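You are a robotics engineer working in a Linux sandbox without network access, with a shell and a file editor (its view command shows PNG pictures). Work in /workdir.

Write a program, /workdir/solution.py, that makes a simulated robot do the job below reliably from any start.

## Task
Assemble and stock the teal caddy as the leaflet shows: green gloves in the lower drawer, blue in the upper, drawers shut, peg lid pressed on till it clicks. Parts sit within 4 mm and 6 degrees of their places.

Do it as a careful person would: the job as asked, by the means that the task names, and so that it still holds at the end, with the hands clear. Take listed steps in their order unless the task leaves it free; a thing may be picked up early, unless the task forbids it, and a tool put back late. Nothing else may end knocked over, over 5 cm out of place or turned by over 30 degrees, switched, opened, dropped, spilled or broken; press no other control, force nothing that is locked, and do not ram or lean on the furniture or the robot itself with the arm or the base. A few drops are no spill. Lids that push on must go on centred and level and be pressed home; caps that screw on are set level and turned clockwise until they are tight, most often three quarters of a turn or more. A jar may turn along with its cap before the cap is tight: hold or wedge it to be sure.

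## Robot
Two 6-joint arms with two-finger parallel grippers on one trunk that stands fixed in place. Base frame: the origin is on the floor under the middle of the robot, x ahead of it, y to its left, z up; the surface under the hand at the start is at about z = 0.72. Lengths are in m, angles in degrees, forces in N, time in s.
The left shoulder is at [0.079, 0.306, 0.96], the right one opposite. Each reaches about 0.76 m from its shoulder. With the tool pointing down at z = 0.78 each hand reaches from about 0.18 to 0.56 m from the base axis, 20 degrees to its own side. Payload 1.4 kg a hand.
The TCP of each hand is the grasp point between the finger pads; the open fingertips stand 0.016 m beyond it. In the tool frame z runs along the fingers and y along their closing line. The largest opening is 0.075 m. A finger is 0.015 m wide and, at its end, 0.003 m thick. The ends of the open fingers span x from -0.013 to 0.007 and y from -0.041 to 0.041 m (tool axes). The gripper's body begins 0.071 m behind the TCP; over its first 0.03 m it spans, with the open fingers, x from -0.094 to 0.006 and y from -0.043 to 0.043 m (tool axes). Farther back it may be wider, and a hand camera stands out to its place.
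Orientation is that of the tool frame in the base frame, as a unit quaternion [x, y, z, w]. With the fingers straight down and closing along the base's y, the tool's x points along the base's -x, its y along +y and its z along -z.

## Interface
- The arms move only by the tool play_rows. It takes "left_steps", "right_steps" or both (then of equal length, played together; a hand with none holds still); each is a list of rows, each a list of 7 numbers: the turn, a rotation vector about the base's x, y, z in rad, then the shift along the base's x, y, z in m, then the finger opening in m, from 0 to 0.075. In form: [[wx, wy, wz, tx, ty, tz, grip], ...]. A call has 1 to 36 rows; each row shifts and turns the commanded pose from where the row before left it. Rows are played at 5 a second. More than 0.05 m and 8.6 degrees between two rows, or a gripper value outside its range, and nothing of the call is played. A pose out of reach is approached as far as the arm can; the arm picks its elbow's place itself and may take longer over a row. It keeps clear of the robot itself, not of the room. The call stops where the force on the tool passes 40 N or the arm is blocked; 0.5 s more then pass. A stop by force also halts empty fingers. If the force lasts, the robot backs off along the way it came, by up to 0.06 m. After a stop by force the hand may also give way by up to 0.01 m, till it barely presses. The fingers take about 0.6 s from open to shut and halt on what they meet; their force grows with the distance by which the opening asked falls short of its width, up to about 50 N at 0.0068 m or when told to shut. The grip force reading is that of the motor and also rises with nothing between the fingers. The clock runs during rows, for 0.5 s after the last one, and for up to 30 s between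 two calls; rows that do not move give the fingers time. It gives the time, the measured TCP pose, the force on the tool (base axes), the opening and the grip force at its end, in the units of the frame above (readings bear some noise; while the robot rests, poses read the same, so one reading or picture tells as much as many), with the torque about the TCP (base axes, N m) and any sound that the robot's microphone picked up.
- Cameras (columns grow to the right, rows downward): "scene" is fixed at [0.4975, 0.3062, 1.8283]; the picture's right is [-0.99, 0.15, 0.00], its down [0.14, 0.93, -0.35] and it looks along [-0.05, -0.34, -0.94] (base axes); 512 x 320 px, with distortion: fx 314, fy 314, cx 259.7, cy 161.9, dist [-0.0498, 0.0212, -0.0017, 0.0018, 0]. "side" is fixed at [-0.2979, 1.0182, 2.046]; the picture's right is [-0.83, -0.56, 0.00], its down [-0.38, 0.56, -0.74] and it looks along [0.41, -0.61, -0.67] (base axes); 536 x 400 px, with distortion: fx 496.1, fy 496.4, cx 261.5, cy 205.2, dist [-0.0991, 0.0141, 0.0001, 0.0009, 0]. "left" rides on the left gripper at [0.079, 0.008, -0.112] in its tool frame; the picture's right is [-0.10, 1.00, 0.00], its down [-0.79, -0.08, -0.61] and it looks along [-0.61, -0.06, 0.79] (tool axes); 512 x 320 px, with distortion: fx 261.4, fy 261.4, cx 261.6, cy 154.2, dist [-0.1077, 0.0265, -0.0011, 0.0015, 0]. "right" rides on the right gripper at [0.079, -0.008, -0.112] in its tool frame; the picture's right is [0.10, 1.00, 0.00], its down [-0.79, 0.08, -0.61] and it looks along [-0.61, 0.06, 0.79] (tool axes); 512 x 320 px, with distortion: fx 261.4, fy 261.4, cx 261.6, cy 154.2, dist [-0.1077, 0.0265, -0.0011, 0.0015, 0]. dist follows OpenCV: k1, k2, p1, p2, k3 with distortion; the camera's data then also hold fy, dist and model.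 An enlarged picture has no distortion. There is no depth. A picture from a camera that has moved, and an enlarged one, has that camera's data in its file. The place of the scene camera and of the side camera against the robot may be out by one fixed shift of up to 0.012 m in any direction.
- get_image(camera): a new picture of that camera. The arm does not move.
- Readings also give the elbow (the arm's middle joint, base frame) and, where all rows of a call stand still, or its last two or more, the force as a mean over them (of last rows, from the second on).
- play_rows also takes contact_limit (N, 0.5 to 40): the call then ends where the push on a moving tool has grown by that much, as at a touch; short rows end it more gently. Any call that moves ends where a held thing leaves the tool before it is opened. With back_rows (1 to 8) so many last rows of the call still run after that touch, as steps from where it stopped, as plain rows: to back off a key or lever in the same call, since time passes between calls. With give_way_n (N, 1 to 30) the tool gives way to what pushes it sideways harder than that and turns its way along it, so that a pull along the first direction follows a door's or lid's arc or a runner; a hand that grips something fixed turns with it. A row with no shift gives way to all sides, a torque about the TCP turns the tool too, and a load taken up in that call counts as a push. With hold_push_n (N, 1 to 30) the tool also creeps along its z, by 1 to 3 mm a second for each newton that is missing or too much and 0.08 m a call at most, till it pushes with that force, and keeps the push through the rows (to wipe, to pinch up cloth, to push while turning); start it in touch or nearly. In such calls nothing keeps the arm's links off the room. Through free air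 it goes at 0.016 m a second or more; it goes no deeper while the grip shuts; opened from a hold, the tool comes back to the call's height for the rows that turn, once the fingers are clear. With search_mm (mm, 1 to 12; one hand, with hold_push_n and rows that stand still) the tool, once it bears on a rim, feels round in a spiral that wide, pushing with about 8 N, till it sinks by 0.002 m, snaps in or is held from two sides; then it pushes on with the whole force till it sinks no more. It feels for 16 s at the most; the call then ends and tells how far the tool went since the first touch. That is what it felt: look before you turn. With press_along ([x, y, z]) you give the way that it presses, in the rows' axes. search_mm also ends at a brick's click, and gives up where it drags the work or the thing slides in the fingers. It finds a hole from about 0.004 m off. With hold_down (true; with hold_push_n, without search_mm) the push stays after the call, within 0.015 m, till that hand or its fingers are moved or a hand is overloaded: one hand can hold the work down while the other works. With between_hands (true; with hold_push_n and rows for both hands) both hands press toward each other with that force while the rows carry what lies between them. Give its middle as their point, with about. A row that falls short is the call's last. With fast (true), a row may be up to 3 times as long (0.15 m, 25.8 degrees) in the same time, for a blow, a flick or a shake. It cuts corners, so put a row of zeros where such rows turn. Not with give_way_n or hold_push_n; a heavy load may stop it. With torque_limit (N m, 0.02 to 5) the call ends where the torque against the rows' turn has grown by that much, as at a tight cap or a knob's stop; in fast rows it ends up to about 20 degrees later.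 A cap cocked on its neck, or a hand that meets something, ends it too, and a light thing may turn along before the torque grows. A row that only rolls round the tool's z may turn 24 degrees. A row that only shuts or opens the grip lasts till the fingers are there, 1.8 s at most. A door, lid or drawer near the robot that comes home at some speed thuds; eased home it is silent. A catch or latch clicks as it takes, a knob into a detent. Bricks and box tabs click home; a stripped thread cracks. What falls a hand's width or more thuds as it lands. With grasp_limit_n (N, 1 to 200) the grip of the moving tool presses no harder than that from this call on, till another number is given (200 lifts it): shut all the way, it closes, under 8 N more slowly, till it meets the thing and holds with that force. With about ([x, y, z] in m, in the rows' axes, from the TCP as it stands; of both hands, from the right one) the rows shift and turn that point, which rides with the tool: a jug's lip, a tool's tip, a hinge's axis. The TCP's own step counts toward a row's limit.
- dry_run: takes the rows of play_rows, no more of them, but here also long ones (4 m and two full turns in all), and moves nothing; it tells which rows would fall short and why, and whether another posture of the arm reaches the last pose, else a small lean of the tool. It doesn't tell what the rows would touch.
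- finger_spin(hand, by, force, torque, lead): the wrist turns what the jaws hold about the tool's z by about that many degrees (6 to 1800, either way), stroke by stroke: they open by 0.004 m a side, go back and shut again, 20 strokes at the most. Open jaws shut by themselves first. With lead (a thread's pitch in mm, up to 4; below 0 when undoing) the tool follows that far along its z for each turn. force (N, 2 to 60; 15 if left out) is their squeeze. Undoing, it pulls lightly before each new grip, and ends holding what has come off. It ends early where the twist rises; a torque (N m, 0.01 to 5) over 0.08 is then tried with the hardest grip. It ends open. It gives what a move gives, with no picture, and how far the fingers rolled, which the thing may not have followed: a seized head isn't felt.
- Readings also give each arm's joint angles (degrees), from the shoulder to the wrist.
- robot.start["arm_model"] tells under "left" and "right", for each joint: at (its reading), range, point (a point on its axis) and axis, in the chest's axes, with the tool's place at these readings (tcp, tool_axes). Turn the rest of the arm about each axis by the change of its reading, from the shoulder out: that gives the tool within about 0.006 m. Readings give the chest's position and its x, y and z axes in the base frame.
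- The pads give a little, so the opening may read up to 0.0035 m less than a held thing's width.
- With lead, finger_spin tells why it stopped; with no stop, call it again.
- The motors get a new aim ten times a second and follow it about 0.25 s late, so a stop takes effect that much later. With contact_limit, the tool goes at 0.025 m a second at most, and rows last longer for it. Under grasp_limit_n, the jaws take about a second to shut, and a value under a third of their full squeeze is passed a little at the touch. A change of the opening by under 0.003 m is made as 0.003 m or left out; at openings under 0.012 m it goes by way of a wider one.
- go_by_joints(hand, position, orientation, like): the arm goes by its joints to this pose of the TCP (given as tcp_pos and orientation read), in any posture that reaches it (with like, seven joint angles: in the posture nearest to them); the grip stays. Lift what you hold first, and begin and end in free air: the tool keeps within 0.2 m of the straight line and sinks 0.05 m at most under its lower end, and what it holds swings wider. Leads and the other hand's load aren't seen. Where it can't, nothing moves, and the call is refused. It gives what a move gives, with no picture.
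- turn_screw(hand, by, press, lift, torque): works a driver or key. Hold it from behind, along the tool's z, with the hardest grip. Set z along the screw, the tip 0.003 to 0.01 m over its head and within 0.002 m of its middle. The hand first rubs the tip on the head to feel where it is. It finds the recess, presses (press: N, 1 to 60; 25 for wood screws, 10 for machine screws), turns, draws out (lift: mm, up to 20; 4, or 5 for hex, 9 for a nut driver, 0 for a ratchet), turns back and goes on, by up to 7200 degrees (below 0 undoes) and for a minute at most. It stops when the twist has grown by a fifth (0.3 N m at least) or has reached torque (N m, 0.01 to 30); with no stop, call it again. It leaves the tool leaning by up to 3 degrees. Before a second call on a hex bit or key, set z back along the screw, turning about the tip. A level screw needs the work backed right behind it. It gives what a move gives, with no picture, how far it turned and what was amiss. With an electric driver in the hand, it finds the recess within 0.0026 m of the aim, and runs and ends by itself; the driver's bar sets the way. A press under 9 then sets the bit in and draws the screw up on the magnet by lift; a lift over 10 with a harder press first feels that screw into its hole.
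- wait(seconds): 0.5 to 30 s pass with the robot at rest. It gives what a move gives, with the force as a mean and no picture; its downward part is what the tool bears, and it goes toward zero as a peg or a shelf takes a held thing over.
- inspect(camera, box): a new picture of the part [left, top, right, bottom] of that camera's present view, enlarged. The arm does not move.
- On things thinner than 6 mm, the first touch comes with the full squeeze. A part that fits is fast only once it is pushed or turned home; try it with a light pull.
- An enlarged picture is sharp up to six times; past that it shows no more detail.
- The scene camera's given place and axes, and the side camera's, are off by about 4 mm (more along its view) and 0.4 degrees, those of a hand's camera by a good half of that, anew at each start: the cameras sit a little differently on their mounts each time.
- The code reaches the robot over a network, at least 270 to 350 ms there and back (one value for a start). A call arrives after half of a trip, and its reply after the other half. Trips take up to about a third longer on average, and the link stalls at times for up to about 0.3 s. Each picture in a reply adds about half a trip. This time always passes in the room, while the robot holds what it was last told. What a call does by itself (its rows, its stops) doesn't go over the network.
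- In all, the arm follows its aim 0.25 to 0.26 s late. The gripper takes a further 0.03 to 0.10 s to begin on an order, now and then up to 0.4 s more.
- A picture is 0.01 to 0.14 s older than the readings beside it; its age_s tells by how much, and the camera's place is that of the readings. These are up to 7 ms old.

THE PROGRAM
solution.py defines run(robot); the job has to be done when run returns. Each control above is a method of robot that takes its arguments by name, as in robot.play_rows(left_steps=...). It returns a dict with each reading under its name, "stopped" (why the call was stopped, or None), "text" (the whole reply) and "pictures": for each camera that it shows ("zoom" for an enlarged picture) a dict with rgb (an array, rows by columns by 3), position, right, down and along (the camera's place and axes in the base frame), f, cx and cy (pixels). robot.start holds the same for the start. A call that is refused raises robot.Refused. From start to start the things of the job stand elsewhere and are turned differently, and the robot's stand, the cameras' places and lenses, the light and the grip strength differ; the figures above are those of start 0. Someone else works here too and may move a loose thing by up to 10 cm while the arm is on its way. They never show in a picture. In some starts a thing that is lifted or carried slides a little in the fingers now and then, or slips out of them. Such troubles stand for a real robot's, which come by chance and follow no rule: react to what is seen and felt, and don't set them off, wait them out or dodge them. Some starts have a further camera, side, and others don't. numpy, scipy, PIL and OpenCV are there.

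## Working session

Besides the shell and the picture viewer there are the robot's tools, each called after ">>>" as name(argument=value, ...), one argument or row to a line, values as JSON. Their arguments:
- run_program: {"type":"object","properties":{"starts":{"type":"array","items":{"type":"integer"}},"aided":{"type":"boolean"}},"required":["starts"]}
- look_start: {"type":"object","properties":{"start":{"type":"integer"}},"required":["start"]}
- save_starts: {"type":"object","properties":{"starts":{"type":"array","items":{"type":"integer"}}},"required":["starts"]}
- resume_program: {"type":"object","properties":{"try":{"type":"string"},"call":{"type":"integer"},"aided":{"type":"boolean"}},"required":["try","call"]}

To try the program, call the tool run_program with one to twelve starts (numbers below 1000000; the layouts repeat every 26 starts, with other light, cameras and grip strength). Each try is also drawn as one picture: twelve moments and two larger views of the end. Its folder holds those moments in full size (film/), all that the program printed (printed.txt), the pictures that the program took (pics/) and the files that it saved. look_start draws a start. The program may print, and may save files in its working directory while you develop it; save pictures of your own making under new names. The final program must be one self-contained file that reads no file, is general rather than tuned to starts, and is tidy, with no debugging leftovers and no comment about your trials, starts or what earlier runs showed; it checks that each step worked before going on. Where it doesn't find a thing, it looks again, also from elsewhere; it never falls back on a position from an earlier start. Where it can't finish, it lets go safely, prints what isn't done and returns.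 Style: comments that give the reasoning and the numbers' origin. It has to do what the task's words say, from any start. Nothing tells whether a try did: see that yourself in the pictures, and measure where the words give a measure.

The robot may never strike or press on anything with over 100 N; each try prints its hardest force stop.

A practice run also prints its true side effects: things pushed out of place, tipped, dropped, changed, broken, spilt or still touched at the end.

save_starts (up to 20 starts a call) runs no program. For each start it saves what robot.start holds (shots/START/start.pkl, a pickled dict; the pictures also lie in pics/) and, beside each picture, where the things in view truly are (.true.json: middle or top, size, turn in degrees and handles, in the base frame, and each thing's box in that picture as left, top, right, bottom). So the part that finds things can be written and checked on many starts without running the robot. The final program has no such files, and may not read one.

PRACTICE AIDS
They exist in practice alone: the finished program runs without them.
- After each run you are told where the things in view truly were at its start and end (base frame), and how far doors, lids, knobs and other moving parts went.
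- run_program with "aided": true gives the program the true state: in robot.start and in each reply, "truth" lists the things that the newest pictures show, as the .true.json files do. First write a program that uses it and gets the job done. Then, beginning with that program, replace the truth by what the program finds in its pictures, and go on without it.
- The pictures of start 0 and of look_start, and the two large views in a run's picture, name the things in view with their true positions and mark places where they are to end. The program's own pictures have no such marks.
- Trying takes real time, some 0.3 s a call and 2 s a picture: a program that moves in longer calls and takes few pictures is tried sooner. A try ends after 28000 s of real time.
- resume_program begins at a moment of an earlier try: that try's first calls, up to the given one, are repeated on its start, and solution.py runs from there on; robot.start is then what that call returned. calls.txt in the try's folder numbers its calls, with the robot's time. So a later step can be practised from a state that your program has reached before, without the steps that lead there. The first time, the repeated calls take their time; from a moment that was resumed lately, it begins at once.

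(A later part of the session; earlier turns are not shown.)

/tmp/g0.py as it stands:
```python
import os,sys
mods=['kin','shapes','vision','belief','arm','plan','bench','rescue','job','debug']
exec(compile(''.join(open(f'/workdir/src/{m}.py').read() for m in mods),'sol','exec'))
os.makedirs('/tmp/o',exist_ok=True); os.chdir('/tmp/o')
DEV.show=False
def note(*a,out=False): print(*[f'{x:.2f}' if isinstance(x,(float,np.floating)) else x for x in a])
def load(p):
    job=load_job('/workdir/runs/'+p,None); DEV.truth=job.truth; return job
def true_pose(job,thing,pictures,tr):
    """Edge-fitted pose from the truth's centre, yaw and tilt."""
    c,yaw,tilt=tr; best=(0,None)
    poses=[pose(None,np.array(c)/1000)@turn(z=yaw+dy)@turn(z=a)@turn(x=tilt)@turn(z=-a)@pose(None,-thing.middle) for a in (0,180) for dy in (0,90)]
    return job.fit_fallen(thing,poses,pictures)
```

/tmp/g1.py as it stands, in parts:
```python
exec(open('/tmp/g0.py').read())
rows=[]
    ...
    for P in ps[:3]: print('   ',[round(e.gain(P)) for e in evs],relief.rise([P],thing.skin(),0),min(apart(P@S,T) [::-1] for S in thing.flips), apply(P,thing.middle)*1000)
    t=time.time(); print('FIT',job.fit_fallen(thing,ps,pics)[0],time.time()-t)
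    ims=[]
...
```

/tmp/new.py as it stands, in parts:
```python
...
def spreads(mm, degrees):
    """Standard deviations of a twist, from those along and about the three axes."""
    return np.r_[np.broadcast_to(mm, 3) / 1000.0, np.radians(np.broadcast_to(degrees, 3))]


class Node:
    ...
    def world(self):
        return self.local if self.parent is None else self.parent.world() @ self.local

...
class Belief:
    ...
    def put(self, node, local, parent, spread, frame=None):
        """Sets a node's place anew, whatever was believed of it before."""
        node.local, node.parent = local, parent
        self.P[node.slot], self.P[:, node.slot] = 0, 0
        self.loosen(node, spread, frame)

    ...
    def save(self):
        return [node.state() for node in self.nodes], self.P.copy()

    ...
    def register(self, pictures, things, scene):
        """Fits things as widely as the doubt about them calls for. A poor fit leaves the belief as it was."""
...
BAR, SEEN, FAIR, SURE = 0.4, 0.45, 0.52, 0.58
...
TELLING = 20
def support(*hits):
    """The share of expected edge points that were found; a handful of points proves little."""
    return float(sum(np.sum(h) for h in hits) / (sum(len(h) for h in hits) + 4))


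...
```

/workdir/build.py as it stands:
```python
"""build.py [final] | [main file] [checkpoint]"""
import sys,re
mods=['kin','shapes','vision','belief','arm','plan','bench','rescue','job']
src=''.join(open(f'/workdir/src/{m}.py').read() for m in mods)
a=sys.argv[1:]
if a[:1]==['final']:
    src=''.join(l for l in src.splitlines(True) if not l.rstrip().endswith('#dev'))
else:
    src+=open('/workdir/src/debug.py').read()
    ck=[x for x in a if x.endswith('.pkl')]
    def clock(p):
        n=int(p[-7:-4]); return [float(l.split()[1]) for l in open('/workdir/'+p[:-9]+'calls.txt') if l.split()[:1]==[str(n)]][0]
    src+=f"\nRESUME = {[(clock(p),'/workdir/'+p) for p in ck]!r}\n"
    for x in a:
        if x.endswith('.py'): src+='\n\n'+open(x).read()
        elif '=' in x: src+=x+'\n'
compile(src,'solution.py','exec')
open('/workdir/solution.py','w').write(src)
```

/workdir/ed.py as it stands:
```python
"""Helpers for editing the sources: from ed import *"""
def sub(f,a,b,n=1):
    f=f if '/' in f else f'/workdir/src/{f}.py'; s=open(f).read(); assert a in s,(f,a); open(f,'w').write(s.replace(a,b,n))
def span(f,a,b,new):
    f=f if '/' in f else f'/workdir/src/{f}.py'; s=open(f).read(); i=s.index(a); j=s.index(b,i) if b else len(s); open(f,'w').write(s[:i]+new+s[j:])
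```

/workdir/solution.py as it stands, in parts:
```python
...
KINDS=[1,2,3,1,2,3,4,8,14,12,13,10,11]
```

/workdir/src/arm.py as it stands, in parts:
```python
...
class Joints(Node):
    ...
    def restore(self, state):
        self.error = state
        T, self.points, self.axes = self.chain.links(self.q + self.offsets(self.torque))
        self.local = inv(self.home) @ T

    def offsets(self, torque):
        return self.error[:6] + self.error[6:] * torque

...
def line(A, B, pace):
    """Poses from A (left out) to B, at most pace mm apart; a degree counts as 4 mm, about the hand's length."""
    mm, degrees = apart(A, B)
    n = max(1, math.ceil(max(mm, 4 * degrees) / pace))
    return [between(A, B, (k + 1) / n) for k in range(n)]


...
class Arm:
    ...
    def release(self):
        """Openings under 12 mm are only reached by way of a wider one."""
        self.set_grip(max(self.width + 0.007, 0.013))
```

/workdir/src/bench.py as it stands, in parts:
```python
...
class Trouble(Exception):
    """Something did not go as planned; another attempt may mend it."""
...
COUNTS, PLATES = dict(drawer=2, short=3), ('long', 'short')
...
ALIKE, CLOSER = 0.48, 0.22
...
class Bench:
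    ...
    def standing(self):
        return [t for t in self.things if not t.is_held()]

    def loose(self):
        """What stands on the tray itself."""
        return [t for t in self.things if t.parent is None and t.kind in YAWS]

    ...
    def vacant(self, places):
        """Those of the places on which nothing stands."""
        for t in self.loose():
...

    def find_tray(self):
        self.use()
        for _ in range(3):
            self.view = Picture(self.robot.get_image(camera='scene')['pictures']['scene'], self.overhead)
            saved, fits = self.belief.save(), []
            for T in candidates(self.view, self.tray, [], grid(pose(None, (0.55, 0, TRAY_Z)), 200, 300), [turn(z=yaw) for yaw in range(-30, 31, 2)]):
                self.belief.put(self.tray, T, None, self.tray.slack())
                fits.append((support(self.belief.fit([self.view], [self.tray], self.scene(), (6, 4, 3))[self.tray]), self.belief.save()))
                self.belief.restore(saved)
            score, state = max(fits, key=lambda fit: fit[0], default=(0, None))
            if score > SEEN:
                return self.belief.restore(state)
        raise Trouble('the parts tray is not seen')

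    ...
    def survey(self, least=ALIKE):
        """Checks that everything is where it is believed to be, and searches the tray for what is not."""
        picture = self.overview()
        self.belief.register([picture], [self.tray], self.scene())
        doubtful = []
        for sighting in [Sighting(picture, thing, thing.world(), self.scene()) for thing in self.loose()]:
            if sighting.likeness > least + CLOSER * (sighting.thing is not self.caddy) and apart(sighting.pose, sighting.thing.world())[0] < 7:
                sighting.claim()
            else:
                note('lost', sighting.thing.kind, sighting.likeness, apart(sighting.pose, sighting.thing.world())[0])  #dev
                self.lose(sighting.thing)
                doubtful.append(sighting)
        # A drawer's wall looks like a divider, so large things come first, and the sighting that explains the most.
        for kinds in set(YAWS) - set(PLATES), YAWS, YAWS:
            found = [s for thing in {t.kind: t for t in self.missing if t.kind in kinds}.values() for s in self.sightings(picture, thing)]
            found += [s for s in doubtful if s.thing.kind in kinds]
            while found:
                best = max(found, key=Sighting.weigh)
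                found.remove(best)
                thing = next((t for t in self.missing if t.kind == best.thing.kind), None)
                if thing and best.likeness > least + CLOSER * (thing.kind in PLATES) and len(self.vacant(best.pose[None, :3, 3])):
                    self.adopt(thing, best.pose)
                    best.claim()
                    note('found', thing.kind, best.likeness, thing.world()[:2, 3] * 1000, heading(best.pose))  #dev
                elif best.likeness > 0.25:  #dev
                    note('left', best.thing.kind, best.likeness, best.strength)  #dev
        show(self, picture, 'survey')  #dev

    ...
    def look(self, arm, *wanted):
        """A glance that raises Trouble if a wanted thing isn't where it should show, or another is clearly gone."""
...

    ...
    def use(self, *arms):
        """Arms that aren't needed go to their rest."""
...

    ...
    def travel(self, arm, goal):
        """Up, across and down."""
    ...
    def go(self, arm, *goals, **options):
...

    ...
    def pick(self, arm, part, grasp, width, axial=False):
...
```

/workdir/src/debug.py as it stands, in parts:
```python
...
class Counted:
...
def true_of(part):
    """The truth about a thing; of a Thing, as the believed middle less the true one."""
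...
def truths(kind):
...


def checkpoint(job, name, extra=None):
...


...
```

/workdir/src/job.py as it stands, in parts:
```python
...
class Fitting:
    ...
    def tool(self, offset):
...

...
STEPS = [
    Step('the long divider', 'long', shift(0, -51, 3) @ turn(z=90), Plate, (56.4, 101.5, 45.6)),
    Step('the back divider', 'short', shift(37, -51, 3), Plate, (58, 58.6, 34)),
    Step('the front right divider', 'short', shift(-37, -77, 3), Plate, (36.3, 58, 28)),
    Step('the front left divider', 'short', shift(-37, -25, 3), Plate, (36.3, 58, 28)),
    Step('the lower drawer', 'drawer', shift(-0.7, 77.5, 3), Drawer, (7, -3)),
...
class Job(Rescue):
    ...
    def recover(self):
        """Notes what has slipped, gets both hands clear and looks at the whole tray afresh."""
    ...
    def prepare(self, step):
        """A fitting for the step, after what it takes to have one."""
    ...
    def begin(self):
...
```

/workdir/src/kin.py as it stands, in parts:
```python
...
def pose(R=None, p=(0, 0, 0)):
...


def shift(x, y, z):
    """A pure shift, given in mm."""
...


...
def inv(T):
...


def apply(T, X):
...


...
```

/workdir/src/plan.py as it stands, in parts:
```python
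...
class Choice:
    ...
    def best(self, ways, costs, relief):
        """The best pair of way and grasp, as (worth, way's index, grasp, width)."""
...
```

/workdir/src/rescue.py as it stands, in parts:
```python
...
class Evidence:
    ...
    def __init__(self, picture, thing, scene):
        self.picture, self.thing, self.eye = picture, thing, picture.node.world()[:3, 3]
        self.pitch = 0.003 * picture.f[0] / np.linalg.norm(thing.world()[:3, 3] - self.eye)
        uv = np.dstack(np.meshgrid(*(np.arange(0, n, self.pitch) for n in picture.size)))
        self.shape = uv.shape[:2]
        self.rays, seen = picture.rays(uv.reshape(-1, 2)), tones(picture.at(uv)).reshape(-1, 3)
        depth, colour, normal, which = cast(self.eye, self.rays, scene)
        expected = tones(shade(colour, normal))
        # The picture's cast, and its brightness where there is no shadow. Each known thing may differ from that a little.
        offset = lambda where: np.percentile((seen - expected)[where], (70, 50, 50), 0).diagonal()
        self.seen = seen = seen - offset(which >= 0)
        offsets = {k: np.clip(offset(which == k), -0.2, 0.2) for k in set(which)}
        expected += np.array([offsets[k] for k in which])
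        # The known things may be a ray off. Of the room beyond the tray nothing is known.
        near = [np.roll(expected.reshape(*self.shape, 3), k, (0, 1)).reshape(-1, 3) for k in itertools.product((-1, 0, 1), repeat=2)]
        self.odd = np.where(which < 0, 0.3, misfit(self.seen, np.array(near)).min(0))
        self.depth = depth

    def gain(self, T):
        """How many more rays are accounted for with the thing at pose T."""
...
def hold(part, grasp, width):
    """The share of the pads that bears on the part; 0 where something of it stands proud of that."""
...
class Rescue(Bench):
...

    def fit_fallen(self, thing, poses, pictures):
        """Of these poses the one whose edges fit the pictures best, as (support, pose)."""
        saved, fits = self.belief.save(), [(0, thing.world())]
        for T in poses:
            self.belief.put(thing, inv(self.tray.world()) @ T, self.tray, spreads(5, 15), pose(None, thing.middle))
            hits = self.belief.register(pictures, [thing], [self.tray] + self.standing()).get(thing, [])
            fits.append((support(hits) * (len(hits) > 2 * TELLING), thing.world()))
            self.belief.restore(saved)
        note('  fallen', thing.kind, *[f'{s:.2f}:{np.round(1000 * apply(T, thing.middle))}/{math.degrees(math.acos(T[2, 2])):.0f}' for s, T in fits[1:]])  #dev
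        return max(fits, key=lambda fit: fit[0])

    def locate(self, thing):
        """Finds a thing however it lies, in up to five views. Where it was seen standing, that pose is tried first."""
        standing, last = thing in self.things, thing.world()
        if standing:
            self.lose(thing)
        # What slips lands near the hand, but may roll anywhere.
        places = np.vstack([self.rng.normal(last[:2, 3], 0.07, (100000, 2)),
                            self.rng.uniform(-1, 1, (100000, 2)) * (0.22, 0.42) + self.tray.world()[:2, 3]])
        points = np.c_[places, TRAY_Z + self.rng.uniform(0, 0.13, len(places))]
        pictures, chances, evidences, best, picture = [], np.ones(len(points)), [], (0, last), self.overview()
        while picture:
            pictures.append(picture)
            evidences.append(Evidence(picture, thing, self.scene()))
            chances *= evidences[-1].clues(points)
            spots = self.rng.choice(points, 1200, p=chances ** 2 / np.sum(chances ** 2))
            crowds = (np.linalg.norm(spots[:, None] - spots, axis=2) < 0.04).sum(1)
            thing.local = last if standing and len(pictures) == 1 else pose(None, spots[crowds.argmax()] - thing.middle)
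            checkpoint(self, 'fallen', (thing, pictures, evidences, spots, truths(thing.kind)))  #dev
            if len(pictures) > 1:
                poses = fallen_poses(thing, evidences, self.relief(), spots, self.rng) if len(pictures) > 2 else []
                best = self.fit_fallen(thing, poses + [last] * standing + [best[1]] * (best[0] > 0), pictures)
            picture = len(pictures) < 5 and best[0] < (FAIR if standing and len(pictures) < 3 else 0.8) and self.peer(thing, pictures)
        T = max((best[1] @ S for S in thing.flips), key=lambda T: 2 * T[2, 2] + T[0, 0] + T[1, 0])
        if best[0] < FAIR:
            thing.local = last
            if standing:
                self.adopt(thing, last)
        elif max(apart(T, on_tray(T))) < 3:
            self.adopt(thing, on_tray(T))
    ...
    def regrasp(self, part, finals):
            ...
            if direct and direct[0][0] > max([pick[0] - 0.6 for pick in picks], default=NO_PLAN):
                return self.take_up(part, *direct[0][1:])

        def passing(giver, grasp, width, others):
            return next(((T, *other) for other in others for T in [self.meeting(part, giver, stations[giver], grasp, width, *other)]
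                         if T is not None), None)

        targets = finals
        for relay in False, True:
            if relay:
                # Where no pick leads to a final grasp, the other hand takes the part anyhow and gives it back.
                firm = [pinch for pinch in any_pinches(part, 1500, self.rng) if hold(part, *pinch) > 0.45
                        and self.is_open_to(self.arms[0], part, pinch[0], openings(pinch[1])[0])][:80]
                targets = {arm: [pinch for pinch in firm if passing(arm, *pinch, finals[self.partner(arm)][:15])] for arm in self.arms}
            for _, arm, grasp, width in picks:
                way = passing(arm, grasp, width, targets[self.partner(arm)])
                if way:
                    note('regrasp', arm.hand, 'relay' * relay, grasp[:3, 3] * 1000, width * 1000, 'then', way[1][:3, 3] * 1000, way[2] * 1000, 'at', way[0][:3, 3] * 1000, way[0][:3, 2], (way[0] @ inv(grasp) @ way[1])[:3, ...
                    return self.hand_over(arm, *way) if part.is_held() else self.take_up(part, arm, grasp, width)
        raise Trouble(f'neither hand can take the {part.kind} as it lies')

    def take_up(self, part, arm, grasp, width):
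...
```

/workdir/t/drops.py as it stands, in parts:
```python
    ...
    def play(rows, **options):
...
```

```bash
cd /workdir && python3 - <<'EOF'
from ed import *
sub('bench', '''                if thing and best.likeness > least + CLOSER * (thing.kind in PLATES) and len(self.vacant(best.pose[None, :3, 3])):
''', '''                if thing and best.likeness > least + CLOSER * (thing.kind in PLATES) and self.may_stand(thing, best.pose):
''')
sub('bench', '''    def find_tray(self):''', '''    def may_stand(self, thing, T):
        """A thing needs a vacant place, and a divider one of the holders, once these are known."""
        holders = [t.world() for t in self.things if t.kind == thing.kind + '_holder']
        return len(self.vacant(T[None, :3, 3])) and (thing.holder is None or any(abs(apply(inv(H), T[:3, 3])[1]) < 0.006 for H in holders))

    def find_tray(self):''')
span('rescue', "    def fit_fallen(", "        note('  fallen'", '''    def fit_fallen(self, thing, poses, evidences):
        """Of these poses the one whose edges fit the pictures best, as (support, pose). Its faces have to show as well."""
        saved, fits = self.belief.save(), [(0, thing.world())]
        for T in poses:
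            self.belief.put(thing, inv(self.tray.world()) @ T, self.tray, spreads(5, 15), pose(None, thing.middle))
            hits = self.belief.register([e.picture for e in evidences], [thing], [self.tray] + self.standing()).get(thing, [])
            T = thing.world()
            self.belief.restore(saved)
            fits.append((support(hits) * (len(hits) > 2 * TELLING and sum(e.gain(T) for e in evidences) > 10), T))
''')
sub('rescue', "[best[1]] * (best[0] > 0), pictures)", "[best[1]] * (best[0] > 0), evidences)")
sub('rescue', '''* (0.22, 0.42) + self.tray.world()[:2, 3]])
''', '''* (0.19, 0.39) + self.tray.world()[:2, 3]])
        places = places[places[:, 0] < self.tray.world()[0, 3] + 0.2]
''')
sub('rescue', "np.where(which < 0, 0.3,", "np.where(which < 0, 0.2,")
sub('rescue', '''        for relay in False, True:
            if relay:
''', '''        for relay in range(5):
            if relay:
''')
sub('rescue', "'relay' * relay", "'relay', relay")
sub('rescue', '''        def passing(giver''', '''        if not picks:
            raise Trouble(f'neither hand can take the {part.kind} as it lies')

        def passing(giver''')
sub('rescue', '''take_up(part, arm, grasp, width)
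        raise Trouble(f'neither hand can take the {part.kind} as it lies')''', '''take_up(part, arm, grasp, width)
        raise Trouble(f'the hands find no way to turn the {part.kind} between them')''')
sub('/tmp/g0.py', "job.fit_fallen(thing,poses,pictures)", "job.fit_fallen(thing,poses,job.extra[2])")
sub('/tmp/g1.py', "job.fit_fallen(thing,ps,pics)", "job.fit_fallen(thing,ps,evs)")
EOF
cat > t/drop3.py <<'EOF'
def run(robot):
    """Drops along the way to the seat, each followed by the program's own recovery up to the next hold."""
    seed = int(abs(robot.start['left_tcp_pos'][1] * 1e4 + robot.start['right_tcp_pos'][2] * 1e6))
    rng = np.random.default_rng(seed)
    robot = Counted(robot)
    job = Job(robot)
    job.begin()
    job.chosen = KINDS[seed % len(KINDS)]
    step = STEPS[job.chosen]
    f = job.fitting = job.prepare(step)
    job.use(f.arm)
    job.pick(f.arm, f.part, f.grasp, f.width)
    source = f.part.world()
    for drop in range(DROPS):
        f = job.fitting
        arm = f.arm
        start = source @ inv(f.part.local)
        route = job.route(arm, start, f.tool(f.offsets[0] if len(f.offsets) > 2 else shift(0, 0, 90)))
        way = [T for T in line(start, route[0], 14) if T[2, 3] > start[2, 3] + 0.025] + route[:int(0.7 * len(route))]
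        T = way[rng.integers(len(way))]
        try:
            job.travel(arm, T)
        except Trouble as t:
            note('TROUBLE before the drop', t, out=True)
        where = 1000 * apply(f.part.world(), f.part.middle)
        arm.release()
        arm.play([[0] * 6 + [arm.grip]] * 4)
        note('DROPPED', step.name, 'at', where.astype(int), 'to', truths(step.kind), out=True)
        checkpoint(job, 'dropped')
        for count in range(2, 5):
            job.belief.bar = BAR - 0.04 * (count - 1)
            try:
                job.recover()
                for thing in job.missing + [t for t in job.loose() if t is job.fitting.part]:
                    job.locate(thing)
                f = job.fitting = job.prepare(step)
                if not f.arm.held:
                    job.use(f.arm)
                    job.pick(f.arm, f.part, f.grasp, f.width)
                    job.go(f.arm, shift(0, 0, 50) @ f.arm.tool.world())
                job.look(f.arm, f.part)
                note('HELD in attempt', count, true_of(f.part), out=True)
                break
            except Trouble as t:
                note('TROUBLE', t, out=True)
                checkpoint(job, 'trouble')
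        else:
            break
    checkpoint(job, 'end')
EOF
python3 build.py t/drop3.py 'KINDS=[0,1,2,3,1,2]' DROPS=3
```

```text
(no output)
```

>>> run_program(
  starts=[255,256,257,258,259,260],
  aided=true,
)

```text
start 255: the program ran to its end; ended at 475 s after 164 calls; force stops 0; side effects: none; picture: runs/040_start255/film.png
truly, at the start (base frame, m): long divider middle [0.57, -0.21, 0.753], turned 0.0 degrees; short divider middle [0.405, -0.07, 0.747], turned -90.0 degrees; short divider middle [0.405, -0.112, 0.747], turned -90.0 degrees; short divider middle [0.405, -0.154, 0.747], turned -90.0 degrees; white drawer middle [0.565, 0.32, 0.746], turned -90.0 degrees; white drawer middle [0.565, 0.193, 0.746], turned -90.0 degrees; green glove bundle middle [0.38, 0.325, 0.734], turned -90.0 degrees; blue glove bundle middle [0.38, 0.23, 0.734], turned -90.0 degrees; plaster tape roll middle [0.355, 0.15, 0.736], turned -90.0 degrees; pink lotion bottle middle [0.43, -0.335, 0.78], turned -90.0 degrees; red dressing carton middle [0.43, -0.255, 0.764], turned -90.0 degrees; brown antiseptic bottle middle [0.345, -0.205, 0.763], turned -90.0 degrees; yellow cotton bud tub middle [0.345, -0.27, 0.764], turned -90.0 degrees; purple gauze roll middle [0.345, -0.34, 0.761], turned -90.0 degrees; peg lid middle [0.575, -0.31, 0.746], turned -90.0 degrees; grey parts tray middle [0.48, -0.005, 0.729], turned -90.0 degrees
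truly, at the end (base frame, m): long divider middle [0.57, -0.21, 0.753], turned 0.0 degrees; short divider middle [0.606, -0.062, 0.735], turned -89.0 degrees; short divider middle [0.405, -0.112, 0.747], turned -90.0 degrees; short divider middle [0.405, -0.154, 0.747], turned -90.0 degrees; white drawer middle [0.565, 0.32, 0.746], turned -90.0 degrees; white drawer middle [0.565, 0.193, 0.746], turned -90.0 degrees; green glove bundle middle [0.38, 0.325, 0.734], turned -90.0 degrees; blue glove bundle middle [0.38, 0.23, 0.734], turned -90.0 degrees; plaster tape roll middle [0.355, 0.15, 0.736], turned -90.0 degrees; pink lotion bottle middle [0.43, -0.335, 0.78], turned -90.0 degrees; red dressing carton middle [0.43, -0.255, 0.764], turned -90.0 degrees; brown antiseptic bottle middle [0.345, -0.205, 0.763], turned -90.0 degrees; yellow cotton bud tub middle [0.345, -0.27, 0.764], turned -90.0 degrees; purple gauze roll middle [0.345, -0.34, 0.761], turned -90.0 degrees; peg lid middle [0.575, -0.31, 0.746], turned -90.0 degrees; teal caddy middle [0.575, -0.03, 0.776], turned -89.0 degrees
[49] DROPPED the back divider at [487 -55 809] to [([450, -58, 758], -89.0, 90), ([405, -112, 747], -90.0, 0), ([405, -154, 747], -90.0, 0)]
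[100] HELD in attempt 2 off [-9  2  1] tilt 8
[103] DROPPED the back divider at [507 -57 811] to [([606, -62, 735], -89.0, 102), ([405, -112, 747], -90.0, 0), ([405, -154, 747], -90.0, 0)]
[124] TROUBLE neither hand can take the short as it lies
[144] TROUBLE neither hand can take the short as it lies
[164] TROUBLE neither hand can take the short as it lies

start 256: the program ran to its end; ended at 313 s after 105 calls; force stops 0; side effects: none; picture: runs/040_start256/film.png
truly, at the start (base frame, m): long divider middle [0.67, -0.21, 0.753], turned 0.0 degrees; short divider middle [0.505, -0.07, 0.747], turned -90.0 degrees; short divider middle [0.505, -0.112, 0.747], turned -90.0 degrees; short divider middle [0.505, -0.154, 0.747], turned -90.0 degrees; white drawer middle [0.665, 0.32, 0.746], turned -90.0 degrees; white drawer middle [0.665, 0.193, 0.746], turned -90.0 degrees; green glove bundle middle [0.48, 0.325, 0.734], turned -90.0 degrees; blue glove bundle middle [0.48, 0.23, 0.734], turned -90.0 degrees; plaster tape roll middle [0.455, 0.15, 0.736], turned -90.0 degrees; pink lotion bottle middle [0.53, -0.335, 0.78], turned -90.0 degrees; red dressing carton middle [0.53, -0.255, 0.764], turned -90.0 degrees; brown antiseptic bottle middle [0.445, -0.205, 0.763], turned -90.0 degrees; yellow cotton bud tub middle [0.445, -0.27, 0.764], turned -90.0 degrees; purple gauze roll middle [0.445, -0.34, 0.761], turned -90.0 degrees; peg lid middle [0.675, -0.31, 0.746], turned -90.0 degrees; grey parts tray middle [0.58, -0.005, 0.729], turned -90.0 degrees
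truly, at the end (base frame, m): long divider middle [0.67, -0.21, 0.753], turned 0.0 degrees; short divider middle [0.5, -0.046, 0.734], turned 90.0 degrees; short divider middle [0.505, -0.112, 0.747], turned -90.0 degrees; short divider middle [0.505, -0.154, 0.747], turned -90.0 degrees; white drawer middle [0.665, 0.32, 0.746], turned -90.0 degrees; white drawer middle [0.665, 0.193, 0.746], turned -90.0 degrees; green glove bundle middle [0.48, 0.325, 0.734], turned -90.0 degrees; blue glove bundle middle [0.48, 0.23, 0.734], turned -90.0 degrees; plaster tape roll middle [0.455, 0.15, 0.736], turned -90.0 degrees; pink lotion bottle middle [0.53, -0.335, 0.78], turned -90.0 degrees; red dressing carton middle [0.53, -0.255, 0.764], turned -90.0 degrees; brown antiseptic bottle middle [0.445, -0.205, 0.763], turned -90.0 degrees; yellow cotton bud tub middle [0.445, -0.27, 0.764], turned -90.0 degrees; purple gauze roll middle [0.445, -0.34, 0.761], turned -90.0 degrees; peg lid middle [0.675, -0.31, 0.746], turned -90.0 degrees; grey parts tray middle [0.58, -0.005, 0.729], turned -90.0 degrees
[53] DROPPED the front right divider at [492 -73 784] to [([500, -46, 734], 90.0, 110), ([505, -112, 747], -90.0, 0), ([505, -154, 747], -90.0, 0)]
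[71] TROUBLE neither hand can take the short as it lies
[88] TROUBLE neither hand can take the short as it lies
[105] TROUBLE neither hand can take the short as it lies

start 257: the program ran to its end; ended at 981 s after 315 calls; force stops 0; side effects: none; picture: runs/040_start257/film.png
truly, at the start (base frame, m): long divider middle [0.67, -0.21, 0.753], turned 0.0 degrees; short divider middle [0.505, -0.07, 0.747], turned -90.0 degrees; short divider middle [0.505, -0.112, 0.747], turned -90.0 degrees; short divider middle [0.505, -0.154, 0.747], turned -90.0 degrees; white drawer middle [0.665, 0.32, 0.746], turned -90.0 degrees; white drawer middle [0.665, 0.193, 0.746], turned -90.0 degrees; green glove bundle middle [0.48, 0.325, 0.734], turned -90.0 degrees; blue glove bundle middle [0.48, 0.23, 0.734], turned -90.0 degrees; plaster tape roll middle [0.455, 0.15, 0.736], turned -90.0 degrees; pink lotion bottle middle [0.53, -0.335, 0.78], turned -90.0 degrees; red dressing carton middle [0.53, -0.255, 0.764], turned -90.0 degrees; brown antiseptic bottle middle [0.445, -0.205, 0.763], turned -90.0 degrees; yellow cotton bud tub middle [0.445, -0.27, 0.764], turned -90.0 degrees; purple gauze roll middle [0.445, -0.34, 0.761], turned -90.0 degrees; peg lid middle [0.675, -0.31, 0.746], turned -90.0 degrees
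truly, at the end (base frame, m): long divider middle [0.67, -0.21, 0.753], turned 0.0 degrees; short divider middle [0.506, -0.071, 0.747], turned -90.0 degrees; short divider middle [0.515, -0.031, 0.726], turned -86.0 degrees; short divider middle [0.505, -0.154, 0.747], turned -90.0 degrees; white drawer middle [0.665, 0.32, 0.746], turned -90.0 degrees; white drawer middle [0.665, 0.193, 0.746], turned -90.0 degrees; green glove bundle middle [0.48, 0.325, 0.734], turned -90.0 degrees; blue glove bundle middle [0.48, 0.23, 0.734], turned -90.0 degrees; plaster tape roll middle [0.455, 0.15, 0.736], turned -90.0 degrees; pink lotion bottle middle [0.53, -0.335, 0.78], turned -90.0 degrees; red dressing carton middle [0.53, -0.255, 0.764], turned -90.0 degrees; brown antiseptic bottle middle [0.445, -0.205, 0.763], turned -90.0 degrees; yellow cotton bud tub middle [0.445, -0.27, 0.764], turned -90.0 degrees; purple gauze roll middle [0.445, -0.34, 0.761], turned -90.0 degrees; peg lid middle [0.675, -0.31, 0.746], turned -90.0 degrees; grey parts tray middle [0.58, -0.005, 0.729], turned -90.0 degrees
[58] DROPPED the front right divider at [500 -74 781] to [([503, -71, 747], -91.0, 2), ([505, -112, 747], -90.0, 0), ([505, -154, 747], -90.0, 0)]
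[96] HELD in attempt 2 off [-4 -2  0] tilt 0
[99] DROPPED the front right divider at [502 -72 804] to [([503, -71, 747], -90.0, 5), ([508, -63, 747], -89.0, 14), ([505, -154, 747], -90.0, 0)]
[150] TROUBLE the fingers shut to 7.5 mm on the short
[194] TROUBLE the short is not where it was
[249] HELD in attempt 4 off [-4 -2  1] tilt 20
[252] DROPPED the front right divider at [500 -71 785] to [([506, -71, 747], -90.0, 3), ([515, -31, 726], -86.0, 90), ([505, -154, 747], -90.0, 0)]
[274] TROUBLE neither hand can take the short as it lies
[295] TROUBLE neither hand can take the short as it lies
[315] TROUBLE neither hand can take the short as it lies

start 258: the program crashed; ended at 633 s after 188 calls; force stops 0; side effects: none; picture: runs/040_start258/film.png
truly, at the start (base frame, m): long divider middle [0.62, -0.21, 0.753], turned 0.0 degrees; short divider middle [0.455, -0.07, 0.747], turned -90.0 degrees; short divider middle [0.455, -0.112, 0.747], turned -90.0 degrees; short divider middle [0.455, -0.154, 0.747], turned -90.0 degrees; white drawer middle [0.615, 0.32, 0.746], turned -90.0 degrees; white drawer middle [0.615, 0.193, 0.746], turned -90.0 degrees; green glove bundle middle [0.43, 0.325, 0.734], turned -90.0 degrees; blue glove bundle middle [0.43, 0.23, 0.734], turned -90.0 degrees; plaster tape roll middle [0.405, 0.15, 0.736], turned -90.0 degrees; pink lotion bottle middle [0.48, -0.335, 0.78], turned -90.0 degrees; red dressing carton middle [0.48, -0.255, 0.764], turned -90.0 degrees; brown antiseptic bottle middle [0.395, -0.205, 0.763], turned -90.0 degrees; yellow cotton bud tub middle [0.395, -0.27, 0.764], turned -90.0 degrees; purple gauze roll middle [0.395, -0.34, 0.761], turned -90.0 degrees; peg lid middle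 [0.625, -0.31, 0.746], turned -90.0 degrees; grey parts tray middle [0.53, -0.005, 0.729], turned -90.0 degrees
truly, at the end (base frame, m): long divider middle [0.62, -0.21, 0.753], turned 0.0 degrees; short divider middle [0.449, -0.082, 0.747], turned -89.0 degrees; short divider middle [0.454, -0.118, 0.74], turned -87.0 degrees; short divider middle [0.455, -0.155, 0.747], turned -90.0 degrees; white drawer middle [0.615, 0.32, 0.746], turned -90.0 degrees; white drawer middle [0.615, 0.193, 0.746], turned -90.0 degrees; green glove bundle middle [0.43, 0.325, 0.734], turned -90.0 degrees; blue glove bundle middle [0.43, 0.23, 0.734], turned -90.0 degrees; plaster tape roll middle [0.405, 0.15, 0.736], turned -90.0 degrees; pink lotion bottle middle [0.48, -0.335, 0.78], turned -90.0 degrees; red dressing carton middle [0.48, -0.255, 0.764], turned -90.0 degrees; brown antiseptic bottle middle [0.395, -0.205, 0.763], turned -90.0 degrees; yellow cotton bud tub middle [0.395, -0.27, 0.764], turned -90.0 degrees; purple gauze roll middle [0.395, -0.34, 0.761], turned -90.0 degrees; peg lid middle [0.625, -0.31, 0.746], turned -90.0 degrees; grey parts tray middle [0.53, -0.005, 0.729], turned -90.0 degrees
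[52] DROPPED the back divider at [485 -99 808] to [([455, -70, 747], -90.0, 0), ([454, -93, 758], -90.0, 90), ([455, -154, 747], -90.0, 0)]
[89] HELD in attempt 2 off [-11  -5   0] tilt 0
[92] DROPPED the back divider at [438 -89 800] to [([449, -82, 747], -89.0, 8), ([454, -118, 740], -87.0, 90), ([455, -155, 747], -90.0, 4)]
[162] TROUBLE the short is not where it was
Traceback (most recent call last):
  File "solution.py", line 2642, in run
    job.locate(thing)
    ~~~~~~~~~~^^^^^^^
  File "solution.py", line 1786, in locate
    best = self.fit_fallen(thing, poses + [last] * standing + [best[1]] * (best[0] > 0), evidences)
                                                              ~~~~~~~~~~^~~~~~~~~~~~~~~
TypeError: can't multiply sequence by non-int of type 'numpy.bool'

start 259: the program crashed; ended at 573 s after 194 calls; force stops 0; side effects: none; picture: runs/040_start259/film.png
truly, at the start (base frame, m): long divider middle [0.67, -0.31, 0.753], turned 0.0 degrees; short divider middle [0.505, -0.17, 0.747], turned -90.0 degrees; short divider middle [0.505, -0.212, 0.747], turned -90.0 degrees; short divider middle [0.505, -0.254, 0.747], turned -90.0 degrees; white drawer middle [0.665, 0.22, 0.746], turned -90.0 degrees; white drawer middle [0.665, 0.093, 0.746], turned -90.0 degrees; green glove bundle middle [0.48, 0.225, 0.734], turned -90.0 degrees; blue glove bundle middle [0.48, 0.13, 0.734], turned -90.0 degrees; plaster tape roll middle [0.455, 0.05, 0.736], turned -90.0 degrees; pink lotion bottle middle [0.53, -0.435, 0.78], turned -90.0 degrees; red dressing carton middle [0.53, -0.355, 0.764], turned -90.0 degrees; brown antiseptic bottle middle [0.445, -0.305, 0.763], turned -90.0 degrees; yellow cotton bud tub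 middle [0.445, -0.37, 0.764], turned -90.0 degrees; purple gauze roll middle [0.445, -0.44, 0.761], turned -90.0 degrees; peg lid middle [0.675, -0.41, 0.746], turned -90.0 degrees
truly, at the end (base frame, m): long divider middle [0.67, -0.31, 0.753], turned 0.0 degrees; short divider middle [0.517, -0.247, 0.747], turned -90.0 degrees; short divider middle [0.446, -0.223, 0.747], turned -89.0 degrees; short divider middle [0.512, -0.254, 0.747], turned -90.0 degrees; white drawer middle [0.665, 0.22, 0.746], turned -90.0 degrees; white drawer middle [0.665, 0.093, 0.746], turned -90.0 degrees; green glove bundle middle [0.48, 0.225, 0.734], turned -90.0 degrees; blue glove bundle middle [0.48, 0.13, 0.734], turned -90.0 degrees; plaster tape roll middle [0.455, 0.05, 0.736], turned -90.0 degrees; pink lotion bottle middle [0.53, -0.435, 0.78], turned -90.0 degrees; red dressing carton middle [0.53, -0.355, 0.764], turned -90.0 degrees; brown antiseptic bottle middle [0.445, -0.305, 0.763], turned -90.0 degrees; yellow cotton bud tub middle [0.445, -0.37, 0.764], turned -90.0 degrees; purple gauze roll middle [0.445, -0.44, 0.761], turned -90.0 degrees; peg lid middle [0.675, -0.41, 0.746], turned -90.0 degrees; grey parts tray middle [0.58, -0.105, 0.729], turned -90.0 degrees
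[55] DROPPED the front right divider at [ 502 -249  804] to [([505, -170, 747], -90.0, 0), ([505, -212, 747], -90.0, 0), ([509, -253, 747], -90.0, 3)]
[94] HELD in attempt 2 off [-6  2  1] tilt 0
[97] DROPPED the front right divider at [ 544 -218  821] to [([505, -170, 747], -90.0, 0), ([446, -223, 747], -89.0, 180), ([509, -253, 747], -90.0, 3)]
[131] HELD in attempt 2 off [-6  2  1] tilt 0
[134] DROPPED the front right divider at [ 511 -244  816] to [([516, -246, 746], -90.0, 15), ([446, -223, 747], -89.0, 180), ([509, -255, 747], -90.0, 3)]
[168] TROUBLE the fingers shut to 7.5 mm on the short
Traceback (most recent call last):
  File "solution.py", line 2642, in run
    job.locate(thing)
    ~~~~~~~~~~^^^^^^^
  File "solution.py", line 1786, in locate
    best = self.fit_fallen(thing, poses + [last] * standing + [best[1]] * (best[0] > 0), evidences)
                                                              ~~~~~~~~~~^~~~~~~~~~~~~~~
TypeError: can't multiply sequence by non-int of type 'numpy.bool'

start 260: the program ran to its end; ended at 347 s after 121 calls; force stops 0; side effects: none; picture: runs/040_start260/film.png
truly, at the start (base frame, m): long divider middle [0.62, -0.26, 0.753], turned 0.0 degrees; short divider middle [0.455, -0.12, 0.747], turned -90.0 degrees; short divider middle [0.455, -0.162, 0.747], turned -90.0 degrees; short divider middle [0.455, -0.204, 0.747], turned -90.0 degrees; white drawer middle [0.615, 0.27, 0.746], turned -90.0 degrees; white drawer middle [0.615, 0.143, 0.746], turned -90.0 degrees; green glove bundle middle [0.43, 0.275, 0.734], turned -90.0 degrees; blue glove bundle middle [0.43, 0.18, 0.734], turned -90.0 degrees; plaster tape roll middle [0.405, 0.1, 0.736], turned -90.0 degrees; pink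 lotion bottle middle [0.48, -0.385, 0.78], turned -90.0 degrees; red dressing carton middle [0.48, -0.305, 0.764], turned -90.0 degrees; brown antiseptic bottle middle [0.395, -0.255, 0.763], turned -90.0 degrees; yellow cotton bud tub middle [0.395, -0.32, 0.764], turned -90.0 degrees; purple gauze roll middle [0.395, -0.39, 0.761], turned -90.0 degrees; peg lid middle [0.625, -0.36, 0.746], turned -90.0 degrees
truly, at the end (base frame, m): long divider middle [0.62, -0.26, 0.753], turned 0.0 degrees; short divider middle [0.455, -0.12, 0.747], turned -90.0 degrees; short divider middle [0.455, -0.162, 0.747], turned -90.0 degrees; short divider middle [0.563, -0.151, 0.734], turned -86.0 degrees; white drawer middle [0.615, 0.27, 0.746], turned -90.0 degrees; white drawer middle [0.615, 0.143, 0.746], turned -90.0 degrees; green glove bundle middle [0.43, 0.275, 0.734], turned -90.0 degrees; blue glove bundle middle [0.43, 0.18, 0.734], turned -90.0 degrees; plaster tape roll middle [0.405, 0.1, 0.736], turned -90.0 degrees; pink lotion bottle middle [0.48, -0.385, 0.78], turned -90.0 degrees; red dressing carton middle [0.48, -0.305, 0.764], turned -90.0 degrees; brown antiseptic bottle middle [0.395, -0.255, 0.763], turned -90.0 degrees; yellow cotton bud tub middle [0.395, -0.32, 0.764], turned -90.0 degrees; purple gauze roll middle [0.395, -0.39, 0.761], turned -90.0 degrees; peg lid middle [0.625, -0.36, 0.746], turned -90.0 degrees; grey parts tray middle [0.53, -0.055, 0.729], turned -90.0 degrees
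[49] DROPPED the back divider at [ 533 -168  826] to [([455, -120, 747], -90.0, 0), ([455, -162, 747], -90.0, 0), ([563, -153, 734], -88.0, 78)]
[78] TROUBLE the fingers shut to 50.7 mm on the short
[100] TROUBLE neither hand can take the short as it lies
[121] TROUBLE neither hand can take the short as it lies
```

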